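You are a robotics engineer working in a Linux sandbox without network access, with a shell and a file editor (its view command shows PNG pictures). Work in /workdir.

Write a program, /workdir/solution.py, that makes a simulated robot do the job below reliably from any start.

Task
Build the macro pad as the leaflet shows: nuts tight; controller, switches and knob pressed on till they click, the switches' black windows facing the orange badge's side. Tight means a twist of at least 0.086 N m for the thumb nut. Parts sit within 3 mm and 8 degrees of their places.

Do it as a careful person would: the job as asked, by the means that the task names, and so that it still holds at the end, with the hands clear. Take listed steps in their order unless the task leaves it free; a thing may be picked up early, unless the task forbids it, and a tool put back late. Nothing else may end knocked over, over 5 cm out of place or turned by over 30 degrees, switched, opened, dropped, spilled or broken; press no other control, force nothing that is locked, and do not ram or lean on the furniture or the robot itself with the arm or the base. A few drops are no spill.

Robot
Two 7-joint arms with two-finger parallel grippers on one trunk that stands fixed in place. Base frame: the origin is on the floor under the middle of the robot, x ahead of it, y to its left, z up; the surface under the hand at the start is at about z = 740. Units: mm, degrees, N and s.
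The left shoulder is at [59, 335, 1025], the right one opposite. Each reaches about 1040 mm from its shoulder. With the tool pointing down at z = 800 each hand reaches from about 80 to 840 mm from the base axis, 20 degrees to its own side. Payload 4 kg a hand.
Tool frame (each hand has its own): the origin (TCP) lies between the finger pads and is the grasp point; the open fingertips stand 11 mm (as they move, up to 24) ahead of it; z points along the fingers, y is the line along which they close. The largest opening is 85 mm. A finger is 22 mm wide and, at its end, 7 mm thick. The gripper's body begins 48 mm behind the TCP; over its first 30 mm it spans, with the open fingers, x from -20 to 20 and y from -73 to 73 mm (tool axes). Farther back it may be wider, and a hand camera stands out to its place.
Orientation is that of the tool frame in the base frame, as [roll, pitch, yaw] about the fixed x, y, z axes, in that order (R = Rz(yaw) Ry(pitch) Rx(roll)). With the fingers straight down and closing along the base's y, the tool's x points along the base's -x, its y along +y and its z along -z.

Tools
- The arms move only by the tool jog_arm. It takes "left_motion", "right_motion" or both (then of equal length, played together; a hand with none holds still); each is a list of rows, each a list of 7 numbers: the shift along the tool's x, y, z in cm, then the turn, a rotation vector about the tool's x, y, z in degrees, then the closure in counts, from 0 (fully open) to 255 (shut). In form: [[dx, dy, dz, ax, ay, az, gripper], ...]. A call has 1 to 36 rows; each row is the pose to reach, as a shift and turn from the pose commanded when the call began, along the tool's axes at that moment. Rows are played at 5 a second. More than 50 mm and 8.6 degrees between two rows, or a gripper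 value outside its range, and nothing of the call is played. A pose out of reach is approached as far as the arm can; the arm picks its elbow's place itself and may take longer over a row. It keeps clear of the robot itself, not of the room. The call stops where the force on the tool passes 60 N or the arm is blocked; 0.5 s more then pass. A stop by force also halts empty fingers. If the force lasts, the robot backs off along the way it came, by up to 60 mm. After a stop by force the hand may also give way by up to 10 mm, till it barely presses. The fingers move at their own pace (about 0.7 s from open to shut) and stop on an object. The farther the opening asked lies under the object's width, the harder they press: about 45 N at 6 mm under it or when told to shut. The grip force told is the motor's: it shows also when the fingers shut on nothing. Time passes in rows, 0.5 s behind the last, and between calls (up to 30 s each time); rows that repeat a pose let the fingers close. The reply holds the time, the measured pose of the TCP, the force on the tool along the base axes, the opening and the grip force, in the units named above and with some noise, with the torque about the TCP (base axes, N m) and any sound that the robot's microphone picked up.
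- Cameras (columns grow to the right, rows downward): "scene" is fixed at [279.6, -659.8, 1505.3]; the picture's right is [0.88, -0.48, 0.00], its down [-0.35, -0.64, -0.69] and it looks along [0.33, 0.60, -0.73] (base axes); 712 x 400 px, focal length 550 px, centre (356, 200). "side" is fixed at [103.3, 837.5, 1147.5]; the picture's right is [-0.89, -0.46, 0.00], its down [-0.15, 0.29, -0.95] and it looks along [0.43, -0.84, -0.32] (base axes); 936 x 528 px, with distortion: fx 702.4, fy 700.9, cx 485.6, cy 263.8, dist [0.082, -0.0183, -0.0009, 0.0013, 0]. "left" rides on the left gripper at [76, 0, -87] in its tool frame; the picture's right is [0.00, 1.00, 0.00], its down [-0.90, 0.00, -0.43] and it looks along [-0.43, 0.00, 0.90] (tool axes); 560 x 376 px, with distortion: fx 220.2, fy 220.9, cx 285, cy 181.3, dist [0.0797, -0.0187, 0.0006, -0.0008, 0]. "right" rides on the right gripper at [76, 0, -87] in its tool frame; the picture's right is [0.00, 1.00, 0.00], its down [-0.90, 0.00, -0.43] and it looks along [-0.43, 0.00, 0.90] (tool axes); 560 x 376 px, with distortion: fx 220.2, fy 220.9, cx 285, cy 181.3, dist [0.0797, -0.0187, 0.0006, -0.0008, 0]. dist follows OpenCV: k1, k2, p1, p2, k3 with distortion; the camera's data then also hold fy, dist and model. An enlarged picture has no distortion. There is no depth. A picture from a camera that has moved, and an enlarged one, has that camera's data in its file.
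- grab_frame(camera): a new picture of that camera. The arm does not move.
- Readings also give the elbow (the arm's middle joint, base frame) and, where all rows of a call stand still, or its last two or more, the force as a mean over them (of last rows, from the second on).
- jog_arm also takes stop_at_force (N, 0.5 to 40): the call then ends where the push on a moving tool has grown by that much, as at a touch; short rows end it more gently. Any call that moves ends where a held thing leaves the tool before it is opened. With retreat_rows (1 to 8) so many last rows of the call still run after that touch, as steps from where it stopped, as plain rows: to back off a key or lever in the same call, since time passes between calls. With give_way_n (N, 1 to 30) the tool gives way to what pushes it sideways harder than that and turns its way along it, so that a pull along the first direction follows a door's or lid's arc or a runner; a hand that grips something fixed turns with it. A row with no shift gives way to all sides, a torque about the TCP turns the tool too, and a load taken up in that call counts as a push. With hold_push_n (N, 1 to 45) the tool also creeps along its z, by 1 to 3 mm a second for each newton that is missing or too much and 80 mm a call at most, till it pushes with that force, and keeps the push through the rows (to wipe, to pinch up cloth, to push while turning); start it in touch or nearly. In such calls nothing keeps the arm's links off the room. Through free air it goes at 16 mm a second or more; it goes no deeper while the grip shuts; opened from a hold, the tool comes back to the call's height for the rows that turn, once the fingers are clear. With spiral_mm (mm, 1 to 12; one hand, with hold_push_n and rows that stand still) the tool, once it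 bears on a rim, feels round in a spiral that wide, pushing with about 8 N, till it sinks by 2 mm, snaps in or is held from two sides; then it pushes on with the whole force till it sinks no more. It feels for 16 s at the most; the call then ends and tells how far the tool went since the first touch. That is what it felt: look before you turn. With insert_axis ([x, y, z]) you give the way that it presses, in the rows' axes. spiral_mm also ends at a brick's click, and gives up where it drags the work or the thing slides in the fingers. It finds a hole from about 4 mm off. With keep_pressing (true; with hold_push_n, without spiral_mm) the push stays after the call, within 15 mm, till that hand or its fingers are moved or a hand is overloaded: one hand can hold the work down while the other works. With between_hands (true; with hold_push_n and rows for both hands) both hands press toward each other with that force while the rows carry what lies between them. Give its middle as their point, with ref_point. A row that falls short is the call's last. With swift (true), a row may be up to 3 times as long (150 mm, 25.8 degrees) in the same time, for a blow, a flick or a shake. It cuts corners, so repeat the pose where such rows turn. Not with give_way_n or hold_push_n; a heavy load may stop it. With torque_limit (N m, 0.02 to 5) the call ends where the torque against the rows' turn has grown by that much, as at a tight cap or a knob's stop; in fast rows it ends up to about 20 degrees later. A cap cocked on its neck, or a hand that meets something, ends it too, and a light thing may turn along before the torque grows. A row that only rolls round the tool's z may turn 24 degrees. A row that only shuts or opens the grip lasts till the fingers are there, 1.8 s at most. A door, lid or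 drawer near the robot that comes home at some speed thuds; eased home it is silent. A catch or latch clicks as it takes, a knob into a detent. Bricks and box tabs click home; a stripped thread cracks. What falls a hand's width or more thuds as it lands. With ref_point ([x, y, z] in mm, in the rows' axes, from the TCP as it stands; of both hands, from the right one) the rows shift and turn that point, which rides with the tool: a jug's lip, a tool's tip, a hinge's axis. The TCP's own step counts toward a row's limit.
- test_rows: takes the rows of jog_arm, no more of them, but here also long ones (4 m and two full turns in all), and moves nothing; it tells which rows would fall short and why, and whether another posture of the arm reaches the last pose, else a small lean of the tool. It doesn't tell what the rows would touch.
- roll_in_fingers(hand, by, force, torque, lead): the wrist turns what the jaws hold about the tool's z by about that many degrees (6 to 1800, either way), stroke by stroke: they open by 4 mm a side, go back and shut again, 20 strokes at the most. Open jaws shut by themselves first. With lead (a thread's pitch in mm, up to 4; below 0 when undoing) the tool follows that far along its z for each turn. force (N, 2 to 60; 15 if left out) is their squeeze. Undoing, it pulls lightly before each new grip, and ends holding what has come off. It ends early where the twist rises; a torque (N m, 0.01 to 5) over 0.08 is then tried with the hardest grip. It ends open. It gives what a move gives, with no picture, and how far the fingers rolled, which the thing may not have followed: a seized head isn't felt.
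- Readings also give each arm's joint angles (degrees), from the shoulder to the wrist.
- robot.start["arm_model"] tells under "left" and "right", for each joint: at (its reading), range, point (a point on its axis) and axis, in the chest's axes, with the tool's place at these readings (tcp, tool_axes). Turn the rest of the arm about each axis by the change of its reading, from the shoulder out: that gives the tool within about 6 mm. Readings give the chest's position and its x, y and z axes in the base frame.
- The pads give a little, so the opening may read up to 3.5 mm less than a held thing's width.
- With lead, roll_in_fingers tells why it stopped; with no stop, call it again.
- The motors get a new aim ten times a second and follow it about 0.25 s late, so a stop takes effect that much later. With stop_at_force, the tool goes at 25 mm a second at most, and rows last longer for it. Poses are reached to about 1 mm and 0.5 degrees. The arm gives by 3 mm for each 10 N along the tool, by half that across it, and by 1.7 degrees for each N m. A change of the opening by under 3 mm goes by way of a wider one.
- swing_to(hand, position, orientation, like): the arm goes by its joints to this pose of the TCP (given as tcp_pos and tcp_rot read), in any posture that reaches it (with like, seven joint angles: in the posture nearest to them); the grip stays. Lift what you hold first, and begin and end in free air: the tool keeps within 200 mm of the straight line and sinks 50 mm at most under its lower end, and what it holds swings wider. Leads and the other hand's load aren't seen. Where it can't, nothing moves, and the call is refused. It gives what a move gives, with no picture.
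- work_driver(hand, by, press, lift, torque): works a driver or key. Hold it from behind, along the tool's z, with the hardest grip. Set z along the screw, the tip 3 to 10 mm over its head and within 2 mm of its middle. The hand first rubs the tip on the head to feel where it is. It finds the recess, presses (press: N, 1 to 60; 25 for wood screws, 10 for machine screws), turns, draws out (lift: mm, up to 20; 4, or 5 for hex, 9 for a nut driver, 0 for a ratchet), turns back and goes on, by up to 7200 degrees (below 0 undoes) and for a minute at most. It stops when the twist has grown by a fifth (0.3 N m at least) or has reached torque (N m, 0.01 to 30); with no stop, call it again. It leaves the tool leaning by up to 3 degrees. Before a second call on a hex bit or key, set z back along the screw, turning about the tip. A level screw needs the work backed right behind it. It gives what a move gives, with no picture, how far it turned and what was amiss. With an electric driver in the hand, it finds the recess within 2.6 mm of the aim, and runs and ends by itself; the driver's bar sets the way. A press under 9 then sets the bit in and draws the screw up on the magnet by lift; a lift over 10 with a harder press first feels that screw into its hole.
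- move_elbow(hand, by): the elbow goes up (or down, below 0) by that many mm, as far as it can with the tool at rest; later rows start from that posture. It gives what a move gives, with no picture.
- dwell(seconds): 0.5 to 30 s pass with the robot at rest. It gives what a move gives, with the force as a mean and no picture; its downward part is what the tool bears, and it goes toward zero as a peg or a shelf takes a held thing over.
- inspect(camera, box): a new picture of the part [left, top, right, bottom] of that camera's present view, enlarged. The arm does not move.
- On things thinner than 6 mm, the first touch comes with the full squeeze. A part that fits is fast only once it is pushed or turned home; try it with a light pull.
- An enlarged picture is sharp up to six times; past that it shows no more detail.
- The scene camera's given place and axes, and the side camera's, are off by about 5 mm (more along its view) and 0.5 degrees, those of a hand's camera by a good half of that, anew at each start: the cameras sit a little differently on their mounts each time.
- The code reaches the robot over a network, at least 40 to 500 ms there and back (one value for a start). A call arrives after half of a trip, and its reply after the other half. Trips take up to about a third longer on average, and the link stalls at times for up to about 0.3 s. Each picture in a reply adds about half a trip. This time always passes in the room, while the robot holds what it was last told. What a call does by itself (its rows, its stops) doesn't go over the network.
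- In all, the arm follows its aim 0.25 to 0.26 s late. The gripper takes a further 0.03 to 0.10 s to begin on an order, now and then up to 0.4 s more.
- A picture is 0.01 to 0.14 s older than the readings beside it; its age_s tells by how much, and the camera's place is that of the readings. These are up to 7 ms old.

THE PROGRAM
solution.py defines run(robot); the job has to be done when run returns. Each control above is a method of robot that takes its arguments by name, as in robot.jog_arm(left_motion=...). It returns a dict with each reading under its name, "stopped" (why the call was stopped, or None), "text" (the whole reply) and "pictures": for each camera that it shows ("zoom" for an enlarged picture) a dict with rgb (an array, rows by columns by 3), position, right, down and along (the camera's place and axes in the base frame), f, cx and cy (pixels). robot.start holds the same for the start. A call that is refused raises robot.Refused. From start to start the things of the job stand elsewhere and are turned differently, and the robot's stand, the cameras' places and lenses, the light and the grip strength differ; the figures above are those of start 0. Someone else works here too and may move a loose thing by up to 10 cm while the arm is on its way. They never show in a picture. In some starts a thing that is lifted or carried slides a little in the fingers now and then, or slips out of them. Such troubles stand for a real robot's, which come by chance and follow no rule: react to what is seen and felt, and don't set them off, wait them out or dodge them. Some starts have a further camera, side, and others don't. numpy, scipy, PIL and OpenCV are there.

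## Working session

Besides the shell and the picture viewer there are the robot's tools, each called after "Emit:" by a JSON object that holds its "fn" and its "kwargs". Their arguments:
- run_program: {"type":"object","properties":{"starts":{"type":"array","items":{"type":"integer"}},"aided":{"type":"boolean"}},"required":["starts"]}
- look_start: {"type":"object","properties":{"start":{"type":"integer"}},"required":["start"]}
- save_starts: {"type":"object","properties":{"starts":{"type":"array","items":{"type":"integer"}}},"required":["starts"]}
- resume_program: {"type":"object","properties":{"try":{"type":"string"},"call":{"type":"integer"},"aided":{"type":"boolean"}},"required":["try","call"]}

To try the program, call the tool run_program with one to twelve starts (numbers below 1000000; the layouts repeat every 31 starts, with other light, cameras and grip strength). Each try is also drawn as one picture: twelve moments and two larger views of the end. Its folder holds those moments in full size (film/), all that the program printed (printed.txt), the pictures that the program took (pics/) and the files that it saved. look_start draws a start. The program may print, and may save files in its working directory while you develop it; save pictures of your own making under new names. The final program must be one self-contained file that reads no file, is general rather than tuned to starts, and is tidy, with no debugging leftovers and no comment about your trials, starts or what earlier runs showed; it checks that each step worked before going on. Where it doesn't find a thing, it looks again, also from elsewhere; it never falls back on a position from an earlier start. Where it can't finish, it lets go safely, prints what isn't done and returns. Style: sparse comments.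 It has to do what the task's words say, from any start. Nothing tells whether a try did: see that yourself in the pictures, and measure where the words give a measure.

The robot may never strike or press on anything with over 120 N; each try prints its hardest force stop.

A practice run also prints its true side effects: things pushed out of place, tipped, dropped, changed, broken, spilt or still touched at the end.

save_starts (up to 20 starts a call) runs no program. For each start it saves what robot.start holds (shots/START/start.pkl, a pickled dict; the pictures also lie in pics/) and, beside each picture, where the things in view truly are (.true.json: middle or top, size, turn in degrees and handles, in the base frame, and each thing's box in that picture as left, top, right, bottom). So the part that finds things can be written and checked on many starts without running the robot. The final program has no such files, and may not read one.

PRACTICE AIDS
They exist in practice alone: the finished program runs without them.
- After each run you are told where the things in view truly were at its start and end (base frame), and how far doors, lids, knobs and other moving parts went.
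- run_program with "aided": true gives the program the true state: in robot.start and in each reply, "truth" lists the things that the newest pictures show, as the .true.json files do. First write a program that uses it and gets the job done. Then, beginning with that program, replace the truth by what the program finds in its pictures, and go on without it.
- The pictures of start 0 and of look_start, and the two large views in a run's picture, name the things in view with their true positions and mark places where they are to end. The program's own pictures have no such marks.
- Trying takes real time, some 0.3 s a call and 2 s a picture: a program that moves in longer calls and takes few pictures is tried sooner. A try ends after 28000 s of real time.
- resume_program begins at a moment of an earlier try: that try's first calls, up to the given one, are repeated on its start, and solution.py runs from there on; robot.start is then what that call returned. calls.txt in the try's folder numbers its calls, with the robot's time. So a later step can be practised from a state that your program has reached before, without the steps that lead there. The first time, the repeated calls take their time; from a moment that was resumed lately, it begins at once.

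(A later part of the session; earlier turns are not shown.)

```bash
cd /workdir; cat src/a_core.py src/b_fit.py
```

```text
"""Builds the macro pad: four plates, four thumb nuts, controller, ten switches and the knob."""
import math

import cv2
import numpy as np
from scipy.optimize import least_squares
from scipy.spatial import ConvexHull
from scipy.spatial.transform import Rotation

EX, EY, EZ = np.eye(3)
CAM_AT = np.array([76.0, 0.0, -87.0])
CAM_AXES = np.array([[0, 1, 0], [-0.90225, 0, -0.43121], [-0.43121, 0, 0.90225]])
TOOL_DOWN = np.diag([-1.0, 1.0, -1.0])
WRIST = 309.5
REACH = 726.0


class Setback(Exception):
    """A step did not work out and may be tried again."""


class GiveUp(Exception):
    """The job cannot go on."""


# ---------------------------------------------------------------- geometry

def vec(*v):
    return np.array(v, float)


def norm(v):
    return float(np.linalg.norm(v))


def unit(v):
    return np.asarray(v, float) / (np.linalg.norm(v, axis=-1, keepdims=True) + 1e-12)


def turn(v):
    return cv2.Rodrigues(np.radians(np.asarray(v, float)))[0]


def rotvec(R):
    return Rotation.from_matrix(R).as_rotvec(degrees=True)


def rz(deg):
    return turn([0, 0, deg])


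def wrap(deg, period=360.0):
    return (deg + period / 2) % period - period / 2


def angle(a, b):
    return math.degrees(math.atan2(norm(np.cross(a, b)), float(np.dot(a, b))))


def swing(a, b):
    """The shortest turn that takes direction a to b."""
    axis = np.cross(a, b)
    if norm(axis) < 1e-9:
        axis = np.cross(a, EX if abs(a[0]) < 0.9 else EY)
    return turn(unit(axis) * angle(a, b))


def bearing(v):
    return math.degrees(math.atan2(v[1], v[0]))


class Pose:
    def __init__(self, p, R=None):
        self.p = np.array(p, float)
        self.R = np.eye(3) if R is None else np.array(R, float)

    def __matmul__(self, other):
        return Pose(self.p + self.R @ other.p, self.R @ other.R)

    def __call__(self, points):
        return np.asarray(points, float) @ self.R.T + self.p

    def inv(self):
        return Pose(-self.R.T @ self.p, self.R.T)

    def moved(self, d):
        return Pose(self.p + d, self.R)

    def raised(self, dz):
        return self.moved(EZ * dz)

    def at_height(self, z):
        return self.raised(z - self.p[2])

    @property
    def tilt(self):
        return angle(self.R[:, 2], EZ)

    @property
    def yaw(self):
        return bearing((swing(self.R[:, 2], EZ) @ self.R)[:, 0])

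    def level(self):
        return Pose(self.p, rz(self.yaw))


def tool_down(yaw, lean=0.0):
    """Fingers down, the camera's side facing away from yaw; lean swings the fingers toward yaw."""
    return rz(yaw) @ TOOL_DOWN @ turn([0, -lean, 0])


def split_tool(R):
    """A tool orientation as a yaw about the vertical and a lean (rotation vector) after it."""
    lean = swing(-EZ, R[:, 2])
    return bearing(-(lean.T @ R)[:, 0]), rotvec(lean)


def tip_ahead(opening):
    return float(np.interp(opening, [10, 18, 28, 46, 65, 75, 85], [24.1, 24.0, 23.5, 21.6, 17.5, 14.6, 10.8]))


# ---------------------------------------------------------------- cameras

class View:
    """A picture with the place of its camera."""

    def __init__(self, picture, arm=None):
        self.rgb = np.ascontiguousarray(picture["rgb"])
        self.f = vec(picture["f"], picture.get("fy") or picture["f"])
        self.c = vec(picture["cx"], picture["cy"])
        self.dist = picture.get("dist")
        self.size = vec(*self.rgb.shape[1::-1])
        self.cache = {}
        self.tool = None
        if arm is None:
            self.pos = np.array(picture["position"], float)
            self.axes = np.array([picture[k] for k in ("right", "down", "along")], float)
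        else:
            self.tool, self.opening, self.hand = arm.pose, arm.opening, arm.name
            self.mount(arm.mount)

    def mount(self, error, slip=np.zeros(6)):
        R = turn(slip[3:]) @ self.tool.R
        self.pos = self.tool.p + slip[:3] + R @ (CAM_AT + error[:3])
        self.axes = CAM_AXES @ (R @ turn(error[3:])).T

    def project(self, points):
        d = (np.asarray(points, float) - self.pos) @ self.axes.T
        xy = d[..., :2] / np.maximum(d[..., 2:], 1e-3)
        if self.dist is not None:
            r = np.minimum((xy ** 2).sum(-1, keepdims=True), 3.0)
            xy = xy * (1 + r * (self.dist[0] + r * self.dist[1]))
        return self.c + self.f * xy

    def rays(self, uv):
        seen = xy = (np.asarray(uv, float) - self.c) / self.f
        for _ in range(0 if self.dist is None else 8):
            r = (xy ** 2).sum(-1, keepdims=True)
            xy = seen / (1 + r * (self.dist[0] + r * self.dist[1]))
        return xy @ self.axes[:2] + self.axes[2]

    def on_level(self, uv, z):
        d = self.rays(uv)
        return self.pos + d * ((z - self.pos[2]) / d[..., 2:])

    def margin(self, uv):
        return np.minimum(uv, self.size - 1 - uv).min(-1)

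    def sample(self, points, image=None):
        """The picture at a grid of points, and how far inside the picture each lies."""
        uv = self.project(points).astype(np.float32)
        image = self.rgb if image is None else image
        return cv2.remap(image, uv[..., 0], uv[..., 1], cv2.INTER_LINEAR, borderMode=cv2.BORDER_REPLICATE), self.margin(uv)


def level_grid(centre, z, step, rows, cols=None):
    x = (np.arange(rows) - (rows - 1) / 2) * step + centre[0]
    y = (np.arange(cols or rows) - ((cols or rows) - 1) / 2) * step + centre[1]
    X, Y = np.meshgrid(x, y, indexing="ij")
    return np.stack([X, Y, np.full_like(X, z)], -1)


def blur(image, sigma):
    return cv2.GaussianBlur(image, (0, 0), sigma)


def disc(radius):
    return cv2.getStructuringElement(cv2.MORPH_ELLIPSE, (2 * radius + 1, 2 * radius + 1))


def grow(mask, radius):
    return cv2.dilate(mask.astype(np.uint8), disc(radius)) > 0


def shrink(mask, radius):
    return cv2.erode(mask.astype(np.uint8), disc(radius)) > 0


# ---------------------------------------------------------------- arms

class Link:
    """The connection to the robot, with its newest readings."""

    def __init__(self, robot):
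        self.robot = robot
        self.last = robot.start

    def do(self, control, **args):
        try:
            reply = getattr(self.robot, control)(**args)
        except self.robot.Refused as refusal:
            raise Setback(f"{control} was refused: {refusal}") from None
        if "left_tcp_pos" in reply:
            self.last = reply
        return reply


class Arm:
    def __init__(self, link, name):
        self.link, self.name = link, name
        self.side = 1 if name == "left" else -1
        start = link.robot.start
        self.shoulder = vec(*start["chest position"]) + vec(59, 335 * self.side, 0)
        self.lens = start["pictures"][name]
        self.mount = np.zeros(6)
        self.grip = self.opening
        self.aim, self.doubt = self.pose, 0.1

    def read(self, what):
        return self.link.last[f"{self.name}_{what}"]

    @property
    def pose(self):
        return Pose(self.read("tcp_pos"), Rotation.from_euler("xyz", self.read("tcp_rot"), degrees=True).as_matrix())

    @property
    def opening(self):
        return float(self.read("opening"))

    @property
    def force(self):
        return vec(*self.link.last.get(f"{self.name}_mean force", self.read("ft_force")))

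    def twist(self, pose):
        """How far the wrist is wound at this pose, from 0 to 305 within its travel."""
        yaw, _ = split_tool(pose.R)
        wound = self.side * (yaw - bearing(pose.p - pose.R[:, 2] * WRIST - self.shoulder))
        return (wound + 30) % 360 - 30

    def stretch(self, pose):
        return norm(pose.p - pose.R[:, 2] * WRIST - self.shoulder)

    def reaches(self, pose, spare=0.0):
        to_wrist = pose.p - pose.R[:, 2] * WRIST - self.shoulder
        d = norm(to_wrist)
        if not 260 < d < REACH - spare or not -5 <= self.twist(pose) <= 300:
            return False
        along = to_wrist / d
        near = (421 ** 2 - 314.5 ** 2 + d * d) / (2 * d)
        elbow = along * near + unit(EZ - along * along[2]) * math.sqrt(max(421 ** 2 - near ** 2, 0))
        return angle(to_wrist - elbow, pose.R[:, 2]) < 110 and self.side * to_wrist[1] > -620 and to_wrist[0] > 60

    def path(self, a, b, step=45.0, spin=8.0):
        """Poses from a to b that turn the way the wrist's travel allows."""
        (yaw_a, lean_a), (yaw_b, lean_b) = split_tool(a.R), split_tool(b.R)
        wound = self.side * (self.twist(b) - self.twist(a))
        swept = bearing(b.p - b.R[:, 2] * WRIST - self.shoulder) - bearing(a.p - a.R[:, 2] * WRIST - self.shoulder)
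        by = wound + swept + wrap(yaw_b - yaw_a - wound - swept)
        if abs(wrap(yaw_b - yaw_a)) < 20 and norm(b.p - a.p) < 80:
            by = wrap(yaw_b - yaw_a)
        lean_a, lean_b = rz(-yaw_a) @ lean_a, rz(-yaw_b) @ lean_b
        n = max(1, math.ceil(norm(b.p - a.p) / step), math.ceil(math.hypot(by, norm(lean_b - lean_a)) / spin))
        return [Pose(a.p + (b.p - a.p) * t, rz(yaw_a + by * t) @ turn(lean_a + (lean_b - lean_a) * t) @ TOOL_DOWN)
                for t in np.arange(1, n + 1) / n]

    def rows(self, poses, grips):
        back = self.aim.inv()
        return [[*map(float, (back @ q).p / 10), *map(float, rotvec((back @ q).R)), float(np.clip(255 - 3 * g, 0, 255))]
                for q, g in zip(poses, grips)]

    def play(self, poses, grip=None, **options):
        """Plays poses in as many calls as needed and returns the last reply."""
        grips = list(np.broadcast_to(self.grip if grip is None else grip, len(poses)))
        while True:
            n = 1
            while n < min(36, len(poses)) and norm(rotvec(self.aim.R.T @ poses[n].R)) < 165:
                n += 1
            reply = self.link.do("jog_arm", **{f"{self.name}_motion": self.rows(poses[:n], grips[:n])}, **options)
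            self.grip = float(grips[n - 1])
            reply["short"] = "short by" in reply["text"] or "out of reach" in reply["text"]
            if reply["stopped"] or reply["short"] or "hold_push_n" in options or "give_way_n" in options:
                self.resync(poses[:n] if "on the row's line" in reply["text"] else None)
                return reply
            self.aim = poses[n - 1]
            poses, grips = poses[n:], grips[n:]
            if not poses:
                return reply

    def resync(self, line=None):
        now = self.pose
        if line is not None and norm(line[-1].p - self.aim.p) > 0.1 and norm(rotvec(line[-1].R.T @ self.aim.R)) < 0.5:
            along = unit(line[-1].p - self.aim.p)
            self.aim = self.aim.moved(along * np.dot(now.p - self.aim.p, along))
            self.doubt += 0.05
        else:
            self.aim, self.doubt = now, 0.5

    def learn(self, distance):
        """In free air the tool scatters round its aim, the more after a long move; this shows where the aim is."""
        now = self.pose
        self.doubt += 0.004 + (distance / 1200) ** 2
        gain = self.doubt / (self.doubt + 0.45 + min(distance / 40, 3))
        self.doubt *= 1 - gain
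        self.aim = Pose(self.aim.p + gain * (now.p - self.aim.p), turn(max(gain, 0.06) * rotvec(now.R @ self.aim.R.T)) @ self.aim.R)

    def move(self, *goals, grip=None, rest=0, step=45.0):
        poses, begin = [], self.aim.p
        for goal in goals:
            poses += self.path(poses[-1] if poses else self.aim, goal, step)
        reply = self.play(poses + poses[-1:] * rest, grip)
        if reply["stopped"] or (reply["short"] and norm(self.pose.p - goals[-1].p) > 6):
            raise Setback(f"the {self.name} hand did not get there: {reply['stopped'] or 'out of reach'}")
        self.learn(norm(self.aim.p - begin))

    def settle(self, goal, within=0.4, tries=4, axes=vec(1, 1, 0)):
        """Nudges the tool until it stands close to the goal."""
        for _ in range(tries):
            off = (goal.p - self.pose.p) * axes
            if norm(off) <= within:
                return
            self.play([Pose(self.aim.p + 0.7 * off, goal.R)] * 2)

    def feel(self, goal, force, step=3.0):
        """Moves straight toward the goal and tells whether it met something on the way."""
        return bool(self.play(self.path(self.aim, goal, step), stop_at_force=force)["stopped"])

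    def set_grip(self, opening, rows=2):
        self.play([self.aim] * rows, opening)

    def camera(self, pose=None):
        view = View(self.lens, self)
        if pose is not None:
            view.tool = pose
            view.mount(self.mount)
        return view

    def look(self, point=None, zoom=1.0):
        if zoom <= 1:
            return View(self.link.do("grab_frame", camera=self.name)["pictures"][self.name], self)
        whole = self.camera()
        half = whole.size / 2 / zoom
        uv = np.clip(whole.project(point), half, whole.size - half)
        box = [int(round(x)) for x in (*(uv - half), *(uv + half))]
        return View(self.link.do("inspect", camera=self.name, box=box)["pictures"]["zoom"], self)


# ---------------------------------------------------------------- calibration on the table's grain

def grain(view, grid):
    grey, inside = view.sample(grid, view.rgb.astype(np.float32).mean(2))
    fine = blur(grey, 1.3) / (blur(grey, 7) + 1) - 1
    fine -= blur(fine, 7)
    busy = grow((np.abs(fine) > 0.035) | (inside < 3), 6)
    return np.where(busy, 0, fine).astype(np.float32), busy


def grain_matches(a, b, grid, reach, half=22):
    """Pixel pairs that show the same spots of the table in two pictures."""
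    (fine_a, busy_a), (fine_b, busy_b) = a[1], b[1]
    pairs, pad, step = [], half + reach, grid[1, 0, 0] - grid[0, 0, 0]
    for i in range(pad, grid.shape[0] - pad, 2 * half):
        for j in range(pad, grid.shape[1] - pad, 2 * half):
            patch = np.s_[i - half:i + half + 1, j - half:j + half + 1]
            if busy_a[patch].mean() > 0.1 or busy_b[patch].mean() > 0.1:
                continue
            score = cv2.matchTemplate(fine_b[i - pad:i + pad + 1, j - pad:j + pad + 1], fine_a[patch], cv2.TM_CCOEFF_NORMED)
            r, c = np.unravel_index(score.argmax(), score.shape)
            if score[r, c] < 0.55 or not (0 < r < 2 * reach and 0 < c < 2 * reach):
                continue
            dr, dc = (0.5 * (s[0] - s[2]) / (s[0] - 2 * s[1] + s[2]) for s in (score[r - 1:r + 2, c], score[r, c - 1:c + 2]))
            shift = vec(r + dr - reach, c + dc - reach, 0) * step
            pairs.append([a[0].project(grid[i, j]), b[0].project(grid[i, j] + shift)])
    return np.array(pairs).reshape(-1, 2, 2)


def solve_mount(views, spot, table):
    """The hand camera's error of place and direction, or None where the pictures don't tell it."""
    grid = level_grid(spot, table, 0.4, 480)
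    x = np.zeros(6 + 6 * len(views))
    spread = np.r_[[3.0] * 3, [0.4] * 3, np.tile([0.13] * 3 + [0.04] * 3, len(views))]

    def place(x):
        for k, view in enumerate(views):
            view.mount(x[:6], x[6 + 6 * k:12 + 6 * k])

    for reach in (34, 6):
        place(x)
        flat = [(view, grain(view, grid)) for view in views]
        links = [(a, b, grain_matches(flat[a], flat[b], grid, reach))
                 for a in range(len(views)) for b in range(a + 1, min(a + 4, len(views)))]
        links = [link for link in links if len(link[2]) >= 4]
        if len({k for link in links for k in link[:2]}) < len(views) - 1:
            return None

        def gaps(x):
            place(x)
            return np.concatenate([(views[a].on_level(uv[:, 0], table) - views[b].on_level(uv[:, 1], table))[:, :2].ravel()
                                   for a, b, uv in links])

        for scale in (1.5, 0.15) if reach > 10 else (0.12,):
            x = least_squares(lambda x: np.r_[np.arcsinh(gaps(x) / scale) * scale / 0.12, x / spread], x, x_scale=spread, max_nfev=15).x
    good = np.median(np.abs(gaps(x))) < 0.15
    return x[:6] if good else None


# ---------------------------------------------------------------- shapes, and fitting them to pictures

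AIR, PAINT, DARK, BRIGHT, HIDDEN = range(5)
BY_COLOUR, BY_LIGHT, BY_ANY = range(3)
HUES = {"yellow": (24, 6), "brass": (22, 7), "green": (66, 11), "red": (1, 6), "orange": (11, 5), "board": (72, 10), "blue": (109, 6)}


def paint_map(view, colour):
    """How surely each pixel shows that colour, from 0 to 1."""
    if colour not in view.cache:
        rgb = blur(view.rgb.astype(np.float32), 0.6)
        hue = cv2.cvtColor(rgb, cv2.COLOR_RGB2HSV)[..., 0] / 2
        top = rgb.max(2)
        vivid = (top - rgb.min(2)) / (top + 12)
        middle, width = HUES[colour]
        least = 0.36 if colour == "blue" else 0.22
        view.cache[colour] = (np.clip((vivid - least) / 0.16, 0, 1) * np.clip(2 - np.abs(wrap(hue - middle, 180)) / width, 0, 1)).astype(np.float32)
    return view.cache[colour]


def light_map(view):
    if "light" not in view.cache:
        view.cache["light"] = np.log(blur(view.rgb.astype(np.float32).mean(2), 0.6) + 12)
    return view.cache["light"]


def layers(view, colour):
    key = ("layers", colour)
    if key not in view.cache:
        paint = paint_map(view, colour) if colour else np.zeros_like(light_map(view))
        view.cache[key] = np.dstack([paint, light_map(view), np.sqrt(view.rgb.astype(np.float32).max(2))])
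    return view.cache[key]


def box(x, y, z):
    x, y = ((-a, a) if np.isscalar(a) else a for a in (x, y))
    return np.array([[a, b, c] for a in x for b in y for c in z], float)


def tapered(*levels, cut=0.0):
    """Rectangles (half x, half y, z) above one another, with their corners cut."""
    return np.array([[sx * (x - a), sy * (y - cut + a), z] for x, y, z in levels
                     for sx in (-1, 1) for sy in (-1, 1) for a in {0.0, cut}])


def drum(*levels, at=(0, 0), sides=24):
    t = np.arange(sides) * 2 * np.pi / sides
    return np.array([[at[0] + r * math.cos(a), at[1] + r * math.sin(a), z] for r, z in levels for a in t])


class Solid:
    """A convex body."""

    def __init__(self, corners, shade):
        self.corners, self.shade = corners, shade
        hull = ConvexHull(corners)
        self.planes, face = np.unique(hull.equations.round(4) + 0.0, axis=0, return_inverse=True)
        face = face.ravel()
        self.edges = [(corners[np.delete(hull.simplices[i], k)], face[i], face[j])
                      for i, around in enumerate(hull.neighbors) for k, j in enumerate(around) if i < j and face[i] != face[j]]

    def entry(self, eye, rays):
        """Where rays from the eye enter, in lengths of the ray; inf for a miss."""
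        slope = rays @ self.planes[:, :3].T
        t = -(self.planes[:, :3] @ eye + self.planes[:, 3]) / np.where(np.abs(slope) < 1e-9, 1e-9, slope)
        enter, leave = np.where(slope < 0, t, 0).max(1), np.where(slope >= 0, t, np.inf).min(1)
        return np.where(enter < leave, enter, np.inf)


class Shape:
    """A small part, made of convex bodies."""

    def __init__(self, name, colour, *solids):
        self.name, self.colour = name, colour
        self.solids = [Solid(*s) for s in solids]
        self.corners = np.vstack([s.corners for s in self.solids])
        self.middle = (self.corners.min(0) + self.corners.max(0)) / 2
        self.radius = float(np.linalg.norm(self.corners - self.middle, axis=1).max())
        marks = []
        for solid in self.solids:
            for (a, b), i, j in solid.edges:
                n = int(round(norm(b - a) / 1.3))
                marks += [[a + (b - a) * (k + 0.5) / n, unit(b - a), solid.planes[i, :3], solid.planes[j, :3]] for k in range(n)]
        self.marks = np.array(marks)

    def cast(self, eye, points):
        t = np.array([s.entry(eye, points - eye) for s in self.solids])
        return np.where(np.isinf(t.min(0)), AIR, np.array([s.shade for s in self.solids])[t.argmin(0)]), t.min(0)

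    def outline(self, eye):
        """Visible edge points, the way across each toward its weaker side, and what tells the sides apart."""
        at, along, n1, n2 = self.marks.transpose(1, 0, 2)
        sight = unit(at - eye)
        keep = (((sight * n1).sum(1) < 0) | ((sight * n2).sum(1) < 0)) & (np.abs((sight * along).sum(1)) < 0.93)
        at, across = at[keep], unit(np.cross(sight[keep], along[keep]))
        shade, t = self.cast(eye, np.vstack([at - 0.04 * across, at + 0.04 * across, at - 0.45 * across, at + 0.45 * across]))
        (a, b, far_a, far_b), t = shade.reshape(4, -1), t.reshape(4, -1)
        keep = (a != b) & (a == far_a) & (b == far_b) & (a != HIDDEN) & (b != HIDDEN) & (np.abs(t[:2].min(0) - 1) * norm(eye) < 0.5)
        rank = np.array([1, 3, 0, 2, 0])
        across = across * np.where(rank[a] > rank[b], 1, -1)[:, None]
        return at[keep], across[keep], np.where((a == PAINT) | (b == PAINT), BY_COLOUR, BY_LIGHT)[keep]


class Sheet:
    """A plate: its top face's outline, cut-outs and prints."""

    def __init__(self, name, colour, seat, thick, cue, windows=(), holes=(), prints=(), tips=(), bevel=0.0):
        self.name, self.colour, self.seat, self.thick = name, colour, seat, thick
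        self.middle, self.radius = vec(0, 0, thick), 96.0
        self.corners = box(92, 28, (0, thick))
        self.solids = [Solid(self.corners, HIDDEN)]
        marks = [(*p, thick, *n, cue, 1) for p, n in self.frame(0, 0, 86, 22, 6 - bevel, 3.0)]
        for x, y, w, h in windows:
            marks += [(*p, thick, *-n, cue, 1) for p, n in self.frame(x, y, w / 2 - 1, h / 2 - 1, 1, 3.0)]
        for x, y in holes:
            marks += [(*p, thick, *-n, BY_LIGHT if prints else cue, 1) for p, n in self.ring(x, y, 2.4)]
        for x, y, r in prints:
            marks += [(*p, thick, *n, BY_LIGHT, 0) for p, n in self.ring(x, y, r)]
        for x, y, z, r in tips:
            marks += [(*p, z, *n, BY_LIGHT, 0) for p, n in self.ring(x, y, r)]
        self.marks = np.array(marks)

    @staticmethod
    def ring(x, y, r):
        return [(vec(x, y) + r * n, n) for n in drum((1, 0), sides=16)[:, :2]]

    @staticmethod
    def frame(x, y, a, b, r, step):
        marks = []
        for n, half, out in ((vec(1, 0), b, a), (vec(-1, 0), b, a), (vec(0, 1), a, b), (vec(0, -1), a, b)):
            marks += [(vec(x, y) + n * (out + r) + n[::-1] * s, n) for s in np.linspace(-half, half, int(2 * half / step) + 1)]
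        return marks

    def outline(self, eye):
        at, out = self.marks[:, :3], np.c_[self.marks[:, 3:5], np.zeros(len(self.marks))]
        sight = unit(at - eye)
        wall = -(sight * out).sum(1) * self.thick * self.marks[:, 6]
        keep = (wall < 0.12) & (sight[:, 2] < -0.3)
        across = unit(np.cross(sight, np.cross(EZ, out)))
        across *= np.sign((across * out).sum(1))[:, None]
        return at[keep], across[keep], self.marks[keep, 5].astype(int)


def finger_solids(opening):
    tip, gap = tip_ahead(opening), opening / 2 - 0.8
    return [Solid(corners * vec(1, s, 1), HIDDEN) for s in (-1, 1)
            for corners in (box(12, (gap, gap + 9), (-22, tip + 1)), box(19, (gap - 3, gap + 32), (-60, tip - 36)))
            ] + [Solid(box(21, 60, (-90, -44)), HIDDEN)]


def unblocked(view, points, blockers=()):
    free = view.margin(view.project(points)) > 4
    if view.tool is not None:
        if "fingers" not in view.cache:
            view.cache["fingers"] = finger_solids(view.opening)
        blockers = [*blockers, (view.tool, view.cache["fingers"])]
    for pose, solids in blockers:
        back = pose.inv()
        eye = back(view.pos)
        rays = back(points) - eye
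        for solid in solids:
            free &= solid.entry(eye, rays) > 1
    return free


def edge_gaps(shape, pose, view, reach, blockers=()):
    """For each visible edge point: how far off the picture shows the edge, and how clearly."""
    at, across, cue = shape.outline(pose.inv()(view.pos))
    at, across = pose(at), across @ pose.R.T
    keep = unblocked(view, at, blockers)
    at, across, cue = at[keep], across[keep], cue[keep]
    if not len(at):
        return at, across, np.zeros(0), np.zeros(0)
    pixel = norm(pose(shape.middle) - view.pos) / view.f[0]
    step = max(0.5 * pixel, reach / 14)
    span = max(1, int(round(1.3 * pixel / step)))
    n = int(math.ceil(max(reach, 1.5 * pixel) / step)) + span + 1
    s = np.arange(-n, n + 1) * step
    profile = view.sample(at[:, None] + across[:, None] * s[:, None], layers(view, shape.colour))[0]
    drop = profile[:, :-2 * span] - profile[:, 2 * span:]
    s = s[span:-span]
    cue = cue[:, None]
    shift = np.abs(drop[..., 2])
    clear = np.where(cue == BY_COLOUR, drop[..., 0] / 0.35, np.where(cue == BY_LIGHT, drop[..., 1], np.abs(drop[..., 1])) / 0.16)
    clear = np.maximum(clear, 0)
    sharp = np.where(cue == BY_COLOUR, np.minimum(clear, 1) * (0.5 + shift + 0.3 * clear), np.sqrt(clear * (shift + 0.02)))
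    best = (sharp / (sharp + 2.0) * np.exp(-0.5 * (s / (1.2 * s[-1])) ** 2))[:, 1:-1].argmax(1) + 1
    rows = np.arange(len(at))
    low, mid, high = (sharp[rows, best + k] for k in (-1, 0, 1))
    gap = s[best] + step * np.clip(0.5 * (high - low) / np.maximum(2 * mid - low - high, 1e-6), -1, 1)
    return at, across, gap, np.minimum(clear[rows, best], 1)


def refine(shape, pose, views, reaches=(2.0, 1.2, 0.7, 0.5, 0.4), prior=None, blockers=()):
    """Fits the pose to the pictures. The prior is a pose and its doubts: three in mm, three in degrees, in its own axes."""
    score = 0.0
    for reach in reaches:
        found = [edge_gaps(shape, pose, view, reach, blockers) for view in views]
        at, across, gap, clear = (np.concatenate(part) for part in zip(*found))
        if len(at) < 10:
            return pose, 0.0
        pixel = np.concatenate([np.full(len(f[0]), norm(pose.p - v.pos) / v.f[0]) for f, v in zip(found, views)])
        pivot = pose(shape.middle)
        J = np.c_[across, np.cross(at - pivot, across) * math.pi / 180]
        H0, g0 = np.diag(1 / vec(4, 4, 4, 15, 15, 15) ** 2), np.zeros(6)
        if prior is not None:
            A = np.kron(np.eye(2), prior[0].R.T) / np.asarray(prior[1], float)[:, None]
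            H0 = H0 + A.T @ A
            g0 = A.T @ A @ np.r_[prior[0](shape.middle) - pivot, rotvec(prior[0].R @ pose.R.T)]
        x = np.zeros(6)
        for scale in (reach, reach / 2, reach / 4, reach / 4):
            w = clear / (1 + ((gap - J @ x) / np.maximum(scale, 0.6 * pixel)) ** 2) ** 2 / (0.25 + pixel) ** 2
            x = np.linalg.solve(J.T @ (J * w[:, None]) + H0, J.T @ (w * gap) + g0)
        R = turn(x[3:]) @ pose.R
        pose = Pose(pivot + x[:3] - R @ shape.middle, R)
        score = float(np.mean(clear * np.exp(-0.5 * ((gap - J @ x) / (0.12 + 0.7 * pixel)) ** 2)))
    return pose, score


class Patch:
    """The surroundings of a point as one camera sees them, for comparing with drawn shapes."""

    def __init__(self, view, point, colour, half=19.0, step=0.5):
        self.view, self.point, self.step = view, point, step
        self.n = int(half / step)
        self.sight = unit(point - view.pos)
        u = unit(np.cross(view.axes[1], self.sight))
        self.axes = np.array([u, np.cross(self.sight, u)])
        s = np.arange(-self.n, self.n + 1) * step
        grid = point + s[None, :, None] * self.axes[0] + s[:, None, None] * self.axes[1]
        fine = view.f[0] / norm(point - view.pos) * step
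        seen = view.sample(grid, blur(layers(view, colour), max(0.3, fine / 3)))[0]
        self.free = unblocked(view, grid.reshape(-1, 3)).reshape(grid.shape[:2])
        self.paint, light = seen[..., 0], seen[..., 1]
        rim = np.hypot(*np.meshgrid(s, s)) > 0.75 * half
        around = light[rim & self.free & (self.paint < 0.3)]
        ground = np.percentile(around, 35) if len(around) else light.max()
        self.dark = np.clip((ground - light - 0.12) / np.clip(0.45 * (ground - 3.5), 0.18, 0.5), 0, 1) * (1 - self.paint)
        self.bright = np.clip((light - ground + 0.1) / 0.3, 0, 1)
        self.gain = {PAINT: 2 * self.paint - 1, DARK: 1.5 * self.dark - 0.8 - 0.7 * self.paint, BRIGHT: 2 * self.bright - 0.7}
        self.gain = {k: (g * self.free).astype(np.float32) for k, g in self.gain.items()}

    def draw(self, shape, pose, n):
        image = np.zeros((2 * n + 1, 2 * n + 1), np.uint8)
        eye = pose.inv()(self.view.pos)
        distance = norm(self.point - self.view.pos)
        order = sorted(shape.solids, key=lambda s: -abs(s.corners[:, 2].mean() - eye[2]))
        for solid in order:
            d = pose(solid.corners) - self.view.pos
            uv = d @ self.axes.T * (distance / (d @ self.sight))[:, None] / self.step + n
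            cv2.fillConvexPoly(image, cv2.convexHull((uv * 16).astype(np.int32)), solid.shade, shift=4)
        return image

    def place(self, shape, R):
        """The best place in the patch for the shape turned by R, and how well it fits there."""
        pose = Pose(self.point - R @ shape.middle, R)
        n = min(int(shape.radius / self.step), self.n - 1)
        image = self.draw(shape, pose, n)
        fit = sum(cv2.matchTemplate(self.gain[k], (image == k).astype(np.float32), cv2.TM_CCORR) for k in self.gain if (image == k).any())
        row, col = np.unravel_index(fit.argmax(), fit.shape)
        return float(fit[row, col]) * self.step ** 2, pose.moved((vec(col, row) + n - self.n) * self.step @ self.axes)

    def agreement(self, shape, pose):
        """From 1, where the picture shows the shape's colours and no more of them, down to 0."""
        s = np.arange(-self.n, self.n + 1) * self.step
        grid = self.point + s[None, :, None] * self.axes[0] + s[:, None, None] * self.axes[1]
        back = pose.inv()
        shade = shape.cast(back(self.view.pos), back(grid.reshape(-1, 3)))[0].reshape(grid.shape[:2])
        inside = (shade != AIR) & (shade != HIDDEN) & self.free
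        halo = grow(shade != AIR, 3) & (shade == AIR) & self.free
        right = np.choose(shade, [0, self.paint, np.maximum(self.dark, 0.4 - self.paint), self.bright, 0])
        return float((right[inside].sum() - self.paint[halo].sum()) / max(inside.sum(), 50))
```

```bash
cd /workdir; cat src/c_parts.py src/e_hands.py src/f_job.py dev/dbg.py dev/mk.sh dev/env.py dev/truth.py
```

```text
# ---------------------------------------------------------------- the kit, in the frame of the steel base

STUDS = [(-82, 19), (-82, -19), (82, 15), (82, -15)]
STUD_TOP = 28.0
PITCH = 19.05
KEYS = [((col - 2) * PITCH, row * PITCH / 2) for row in (1, -1) for col in range(5)]
GREEN_KEYS = [KEYS[5], KEYS[4]]
CONTROLLER_WINDOW = (-61, 6.8, 21.4, 36.4)
SHAFT_WINDOW = (61, 0, 14.6, 14.6)
DECK = 21.6

BASE = Sheet("steel base", None, 0.0, 10.0, BY_ANY, tips=[(x, y, STUD_TOP, 1.08) for x, y in STUDS], bevel=0.3)
PLATES = [
    Sheet("bottom frame", "orange", 10.0, 5.0, BY_COLOUR, [(0, 0, 142, 40)], STUDS),
    Sheet("circuit board", "board", 15.0, 1.6, BY_COLOUR, (), STUDS, [(x, y, 4.2) for x, y in STUDS]),
    Sheet("spacer frame", None, 16.6, 3.5, BY_LIGHT, [(0, 0, 96, 39), CONTROLLER_WINDOW, SHAFT_WINDOW], STUDS),
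    Sheet("switch plate", "blue", 20.1, 1.5, BY_COLOUR, [(x, y, 14.4, 14.4) for x, y in KEYS] + [CONTROLLER_WINDOW, SHAFT_WINDOW], STUDS),
]


def switch_shape(colour):
    """The origin is under the flange; the window is on the -y side."""
    return Shape(
        f"{colour} switch", colour,
        (box(7.8, 7.8, (0, 0.8)), DARK),
        (tapered((7.3, 7.3, 0.8), (5.8, 4.9, 6.2), cut=0.6), PAINT),
        (tapered((6.95, 6.95, 0), (6.95, 6.95, -2.1), (6.1, 6.1, -5.2), cut=0.3), DARK),
        (drum((1.95, -5.2), (1.95, -7.0), (1.2, -8.25), sides=8), DARK),
        (box(2.9, (-6.5, -5.0), (1.8, 5.2)), DARK),
        (tapered((2.0, 2.0, 6.2), (2.0, 2.0, 9.8), cut=1.35), PAINT))


YELLOW, GREEN = switch_shape("yellow"), switch_shape("green")
NUT = Shape("thumb nut", "brass", (drum((8.0, 3.0), (8.0, 10.1), (7.6, 10.5)), PAINT), (drum((4.8, 0), (4.8, 3.0)), PAINT))
KNOB = Shape("knob", "red", (drum((8.8, 0), (8.8, 15.3), (8.55, 16.0)), PAINT))
CONTROLLER = Shape(
    "controller", None,
    (box(9, 16.5, (6.2, 7.8)), DARK),
    *[(box((s * 6.35, s * 8.9), (-16.1, 14.3), (3.9, 6.2)), DARK) for s in (-1, 1)],
    *[(box((s * 7.2, s * 8.05), (-15.2, 13.6), (0, 3.9)), HIDDEN) for s in (-1, 1)],
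    (box(4.45, (10, 17.4), (7.8, 11)), HIDDEN),
    *[(box(half, span, (7.8, 7.84)), BRIGHT) for half, span in ((2.4, (1.6, 6.4)), (2.8, (-6.3, 0.8)), (4.8, (-9.1, -6.8)), (4, (-11.6, -9.1)))])


# ---------------------------------------------------------------- moving about the table

class Hands:
    """Both arms over the table: only one is out at a time."""

    def __init__(self, robot):
        self.link = Link(robot)
        self.arms = [Arm(self.link, "left"), Arm(self.link, "right")]
        self.table = 740.0
        self.out = set(self.arms)

    def park(self, arm):
        goal = Pose(arm.shoulder + vec(300, 110 * arm.side, 0), tool_down(20 * arm.side)).at_height(self.table + 190)
        if arm.aim.p[2] < self.table + 120:
            arm.move(arm.aim.at_height(self.table + 95))
        arm.move(goal)
        self.out.discard(arm)

    def use(self, arm):
        for other in self.out - {arm}:
            self.park(other)
        self.out = {arm}

    def allows(self, arm, pose, spare=0.0):
        return arm.reaches(pose, spare)

    def over(self, pose):
        return pose.at_height(max(pose.p[2], self.table + 88))

    def effort(self, arm, pose, start=None):
        start = start or arm.aim
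        return max(norm(pose.p - start.p) / 45, abs(arm.twist(pose) - arm.twist(start)) / 8) / 5

    def travel(self, arm, goal, grip=None, rest=0):
        self.use(arm)
        way = [goal]
        if norm((goal.p - arm.aim.p)[:2]) > 8 or norm(rotvec(goal.R @ arm.aim.R.T)) > 10:
            way = [self.over(arm.aim), self.over(goal), goal]
            way = [q for q, before in zip(way, [arm.aim] + way) if q is goal or norm(q.p - before.p) > 0.5 or norm(q.R - before.R) > 0.01]
        arm.move(*way, grip=grip, rest=rest)

    def viewpoint(self, arm, point, yaws=None, slant=0.0, depth=70.0):
        """A pose from which the camera sees the point at about that angle off the vertical."""
        best = None
        for yaw in yaws if yaws is not None else [split_tool(arm.aim.R)[0] + 20 * k for k in range(18)]:
            for lean in (0, 10, 20, 32):
                for x in (76, 50, 25, 0, -25):
                    R = tool_down(yaw, lean)
                    pose = Pose(point - R @ vec(x, 0, depth + lean), R)
                    seen = lean + math.degrees(math.atan2(CAM_AT[0] - x, depth + lean - CAM_AT[2]))
                    cost = abs(seen - slant) / 6 + self.effort(arm, pose) + lean / 20
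                    if (best is None or cost < best[0]) and self.allows(arm, pose, 3) and arm.reaches(self.over(pose)):
                        best = cost, pose
        if best is None:
            raise Setback(f"the {arm.name} camera cannot get a view of {point.round()}")
        return best[1]

    def peek(self, arm, point, zoom, **how):
        self.travel(arm, self.viewpoint(arm, point, **how), grip=85, rest=2)
        return arm.look(point, zoom)

    def calibrate(self, arm, spot):
        """Touches the table at a bare spot, then works out how the camera sits from the table's grain."""
        ahead = bearing(spot - arm.shoulder)
        self.travel(arm, Pose(spot + EZ * 36, tool_down(ahead + arm.side * 10)), grip=0)
        if not arm.feel(arm.aim.raised(-24), 3):
            raise Setback("the table is not where it should be")
        self.table = arm.pose.p[2] - tip_ahead(0)
        spot = vec(*spot[:2], self.table)
        arm.move(arm.aim.raised(50))
        views = []
        for yaw, lean, at in [(10, 0, (0, 0, 70)), (10, 0, (85, 35, 70)), (10, 18, (10, 0, 85)),
                              (100, 0, (30, -35, 70)), (190, 0, (0, 0, 70)), (190, 0, (80, 0, 120))]:
            R = tool_down(ahead + arm.side * yaw, lean)
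            arm.move(Pose(spot - R @ at, R), grip=85, rest=2)
            views.append(arm.look(spot, 2))
        mount = solve_mount(views, spot, self.table)
        note("table", self.table, "mount", mount)
        if mount is None:
            raise Setback("the table's grain did not show the camera's place")
        arm.mount = mount


# ---------------------------------------------------------------- the job

def flipped(pose):
    return pose @ Pose((0, 0, 0), rz(180))


def lean_of(pose):
    return angle(pose.R[:, 2], -EZ)


class Job(Hands):
    def __init__(self, robot):
        super().__init__(robot)
        self.pad = None

    def measure_sheet(self, arm, sheet, guess, doubt, both_ways=True):
        ends = sorted((guess((x, 0, sheet.thick)) for x in (-52, 52)), key=lambda p: norm(p - arm.aim.p))
        views = [self.peek(arm, end, 2.6, depth=72) for end in ends]
        reaches = (6, 4, 2.5, 1.5, 0.8, 0.5) if doubt[0] > 3 else (2, 1.2, 0.7, 0.5)
        pose, score = refine(sheet, guess, views, reaches, (guess, doubt))
        if both_ways:
            other, rival = refine(sheet, flipped(pose), views, (1.2, 0.7, 0.5), (flipped(guess), doubt))
            note("flip", score, rival)
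            if rival > score:
                pose, score = other, rival
        note(sheet.name, pose, score)
        return pose, score

    def grip_sheet(self, arm, sheet, pose, way):
        tip = tip_ahead(55)
        tool = pose @ Pose((0, 0, tip - 1.8), tool_down(way))
        floor = self.table + tip - 0.3
        self.travel(arm, tool.raised(22), grip=65)
        arm.settle(tool, 1.0, 2)
        if arm.feel(tool.at_height(max(tool.p[2], floor)), 5, 4):
            raise Setback(f"the fingers met something beside the {sheet.name}")
        arm.set_grip(44, 3)
        show(arm, 'gripped')
        if not 51 < arm.opening < 58:
            raise Setback(f"the fingers did not get the {sheet.name}")
        return arm.pose.inv() @ pose

    def check_held(self, arm, shape, held, doubt, zoom):
        guess = arm.pose @ held
        view = arm.look(guess(shape.middle) if zoom > 2 else arm.pose((35, 0, 18)), zoom)
        pose, score = refine(shape, guess, [view], (3, 2, 1.2, 0.7, 0.5), (guess, doubt))
        note("held", guess.inv() @ pose, score)
        return arm.pose.inv() @ pose, score, view

    def align(self, arm, goal, within=0.4, arm_length=82.0, tries=5):
        for _ in range(tries):
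            now = arm.pose
            off, spin = (goal.p - now.p) * vec(1, 1, 0), rotvec(goal.R @ now.R.T)
            note("align", off, spin)
            if norm(off) + abs(spin[2]) * arm_length / 57.3 <= within:
                return
            arm.play([Pose(arm.aim.p + 0.7 * off, turn(0.7 * spin) @ arm.aim.R)] * 2)

    def lay_plate(self, arm, sheet, guess):
        pose, score = self.measure_sheet(arm, sheet, guess, (9, 9, 3, 5, 5, 9))
        seat = self.pad.raised(sheet.seat)
        options = []
        for way in (0, 180):
            pick, place = (p @ Pose((0, 0, 18), tool_down(way)) for p in (pose, seat))
            if all(self.allows(arm, q) for q in (pick, place, self.over(pick), self.over(place))):
                options.append((self.effort(arm, pick) + self.effort(arm, place, pick), way))
        held = self.grip_sheet(arm, sheet, pose, min(options)[1])
        arm.move(arm.aim.raised(12), step=6)
        high = self.pad.raised(STUD_TOP + 4)
        self.travel(arm, high @ held.inv(), rest=2)
        held, score, view = self.check_held(arm, sheet, held, (4, 1, 2, 1, 3, 1.5), 1.5)
        self.align(arm, high @ held.inv(), 0.5)
        depth = (arm.pose @ held).p[2] - seat.p[2] - 2.5
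        met = arm.feel(arm.aim.raised(-depth), 4, 2.5)
        show(arm, 'lowered')
        note("met", met, self.pad.inv() @ arm.pose @ held)
        arm.set_grip(64, 3)
        show(arm, 'opened')
        arm.move(arm.aim.raised(40))
        pose, score = self.measure_sheet(arm, sheet, seat, (2, 2, 3, 3, 3, 2), False)
        note("result", seat.inv() @ pose)

import pickle, time, os
np.set_printoptions(precision=2, suppress=True, linewidth=170)
_n=[0]
def save_view(v,tag=''):
    d={k:x for k,x in v.__dict__.items() if k not in('cache','tool','rgb')}
    d['png']=cv2.imencode('.png',v.rgb)[1]
    if v.tool is not None: d['tool']=(v.tool.p,v.tool.R)
    d['tag']=tag; d['n']=_n[0]; _n[0]+=1; v.n=d['n']
    with open('views.pkl','ab') as f: pickle.dump(d,f)
    return v
def load_views(path):
    out=[]
    with open(path,'rb') as f:
        while True:
            try: d=pickle.load(f)
            except EOFError: return out
            v=View.__new__(View); v.__dict__.update(d); v.rgb=cv2.imdecode(d['png'],1); v.cache={}
            v.tool=Pose(*d['tool']) if 'tool' in d else None
            out.append(v)
def extra(r):
    return ' | '.join(l for l in r['text'].split('\n') if not l.startswith(('time:','left_','right_','chest','left joints','right joints')))
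def show(a,tag=''):
    r=a.link.last; h=a.name
    print(tag,'t',r['time'],'p',r[h+'_tcp_pos'],'r',r[h+'_tcp_rot'],'F',a.force,'T',r[h+'_ft_torque'],'o',r[h+'_opening'],'g',r[h+'_grip_force'],extra(r)[:400])
Pose.__repr__=lambda s:f"<{s.p} tilt {s.tilt:.1f} yaw {s.yaw:.1f}>"

_calls=[0]; _link=[None]
def note(*a):
    t=_link[0].last['time'] if _link[0] else 0
    print(f'[{_calls[0]} {t:.0f}s]',*[round(x,2) if isinstance(x,float) else x for x in a],flush=True)
_do=Link.do
def _do2(self,control,**a):
    _link[0]=self
    _calls[0]+=1
    r=_do(self,control,**a)
    if 'short by' in r['text'] or 'out of reach' in r['text']: note('   SHORT',extra(r)[:300])
    elif r.get('sound') or r.get('sounds') or 'sound' in r['text'] or 'heard' in r['text']: note('   SOUND',extra(r)[:200])
    return r
Link.do=_do2
_look=Arm.look
def _look2(self,*a,**k):
    v=_look(self,*a,**k); save_view(v,sys._getframe(1).f_code.co_name+'<'+sys._getframe(2).f_code.co_name); return v
import sys
Arm.look=_look2

def revive(robot,start):
    d=pickle.load(open(f'/workdir/shots/{start%31}/start.pkl','rb'))
    robot.start={**d,**robot.start,'pictures':d['pictures']}
#!/bin/bash
cd /workdir; cat src/*.py dev/dbg.py "$@" > solution.py; python3 -m pyflakes solution.py 2>/dev/null | head; python3 -c "import ast;ast.parse(open('/workdir/solution.py').read())"
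import glob,sys
sys.path.insert(0,'/workdir/dev')
from mont import mont
for _f in sorted(glob.glob('/workdir/src/*.py'))+['/workdir/dev/dbg.py']: exec(compile(open(_f).read(),_f,'exec'))
def V(run,tag=None):
    vs=load_views(glob.glob(f'/workdir/runs/{run}*/views.pkl')[0]); return [v for v in vs if tag is None or v.tag in (tag if isinstance(tag,tuple) else (tag,))]
def out(ims,name='m1',cols=3,w=None): mont([np.ascontiguousarray(i[...,::-1]) for i in ims],f'/workdir/dev/{name}.png',cols,w)
def overlay(v,shape,pose,half=None,k=2,reach=.5):
    im=cv2.resize(v.rgb,None,fx=k,fy=k,interpolation=cv2.INTER_CUBIC)
    im=(255*(im/255.)**.7).astype(np.uint8)
    at,ac,gap,cl=edge_gaps(shape,pose,v,reach)
    for p,c,g in zip((v.project(at)+.5)*k-.5,cl,gap): cv2.circle(im,tuple(np.round(p).astype(int).tolist()),1,(255,0,255) if c>.5 and abs(g)<.25 else (0,255,255),-1)
    if half:
        c=((v.project(pose(shape.middle)))*k).astype(int); h=half*k
        im=cv2.copyMakeBorder(im,h,h,h,h,0); c=np.clip(c,0,np.array(im.shape[1::-1])-2*h); im=im[c[1]:c[1]+2*h,c[0]:c[0]+2*h]
    return im
def fit_dims(make,x0,sets,iters=4,**kw):
    x=dict(x0); keys=list(x)
    for it in range(iters):
        sh=make(**x)
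        for s in sets: s[0]=refine(sh,s[0],s[1],reaches=(1,.6,.4),prior=s[2] if len(s)>2 else None)[0]
        def cost(sh):
            c=0;n=0
            for s in sets:
                p=refine(sh,s[0],s[1],reaches=(.5,),prior=s[2] if len(s)>2 else None)[0]
                for v in s[1]:
                    _,_,g,cl=edge_gaps(sh,p,v,.6); c+=(cl*np.exp(-.5*(g/.2)**2)-.5).sum()
            return -c
        for k in keys:
            d=[-.4,-.2,-.1,0,.1,.2,.4]; cs=[cost(make(**{**x,k:x[k]+e})) for e in d]; x[k]=round(x[k]+d[int(np.argmin(cs))],2)
        print(x,min(cs))
    return x
def old_views(s,tag):
    out=[]
    for d in pickle.load(open(f'/workdir/runs/007_start{s}/shots.pkl','rb')):
        if d['tag']==tag:
            v=View(d); v.tool=Pose(d['tcp'],d['R']); v.opening=d['opening']; v.hand=d['hand']; v.truth=d.get('truth'); out.append(v)
    return out
import json,glob,numpy as np
def truth(s):
    T={}
    for f in glob.glob(f'/workdir/shots/{s%31}/pics/*.true.json'):
        d=json.load(open(f))
        for t in (d if isinstance(d,list) else d.get('things',d)): T[(t['name'],tuple(t['centre']))]=t
    return list(T.values())
```

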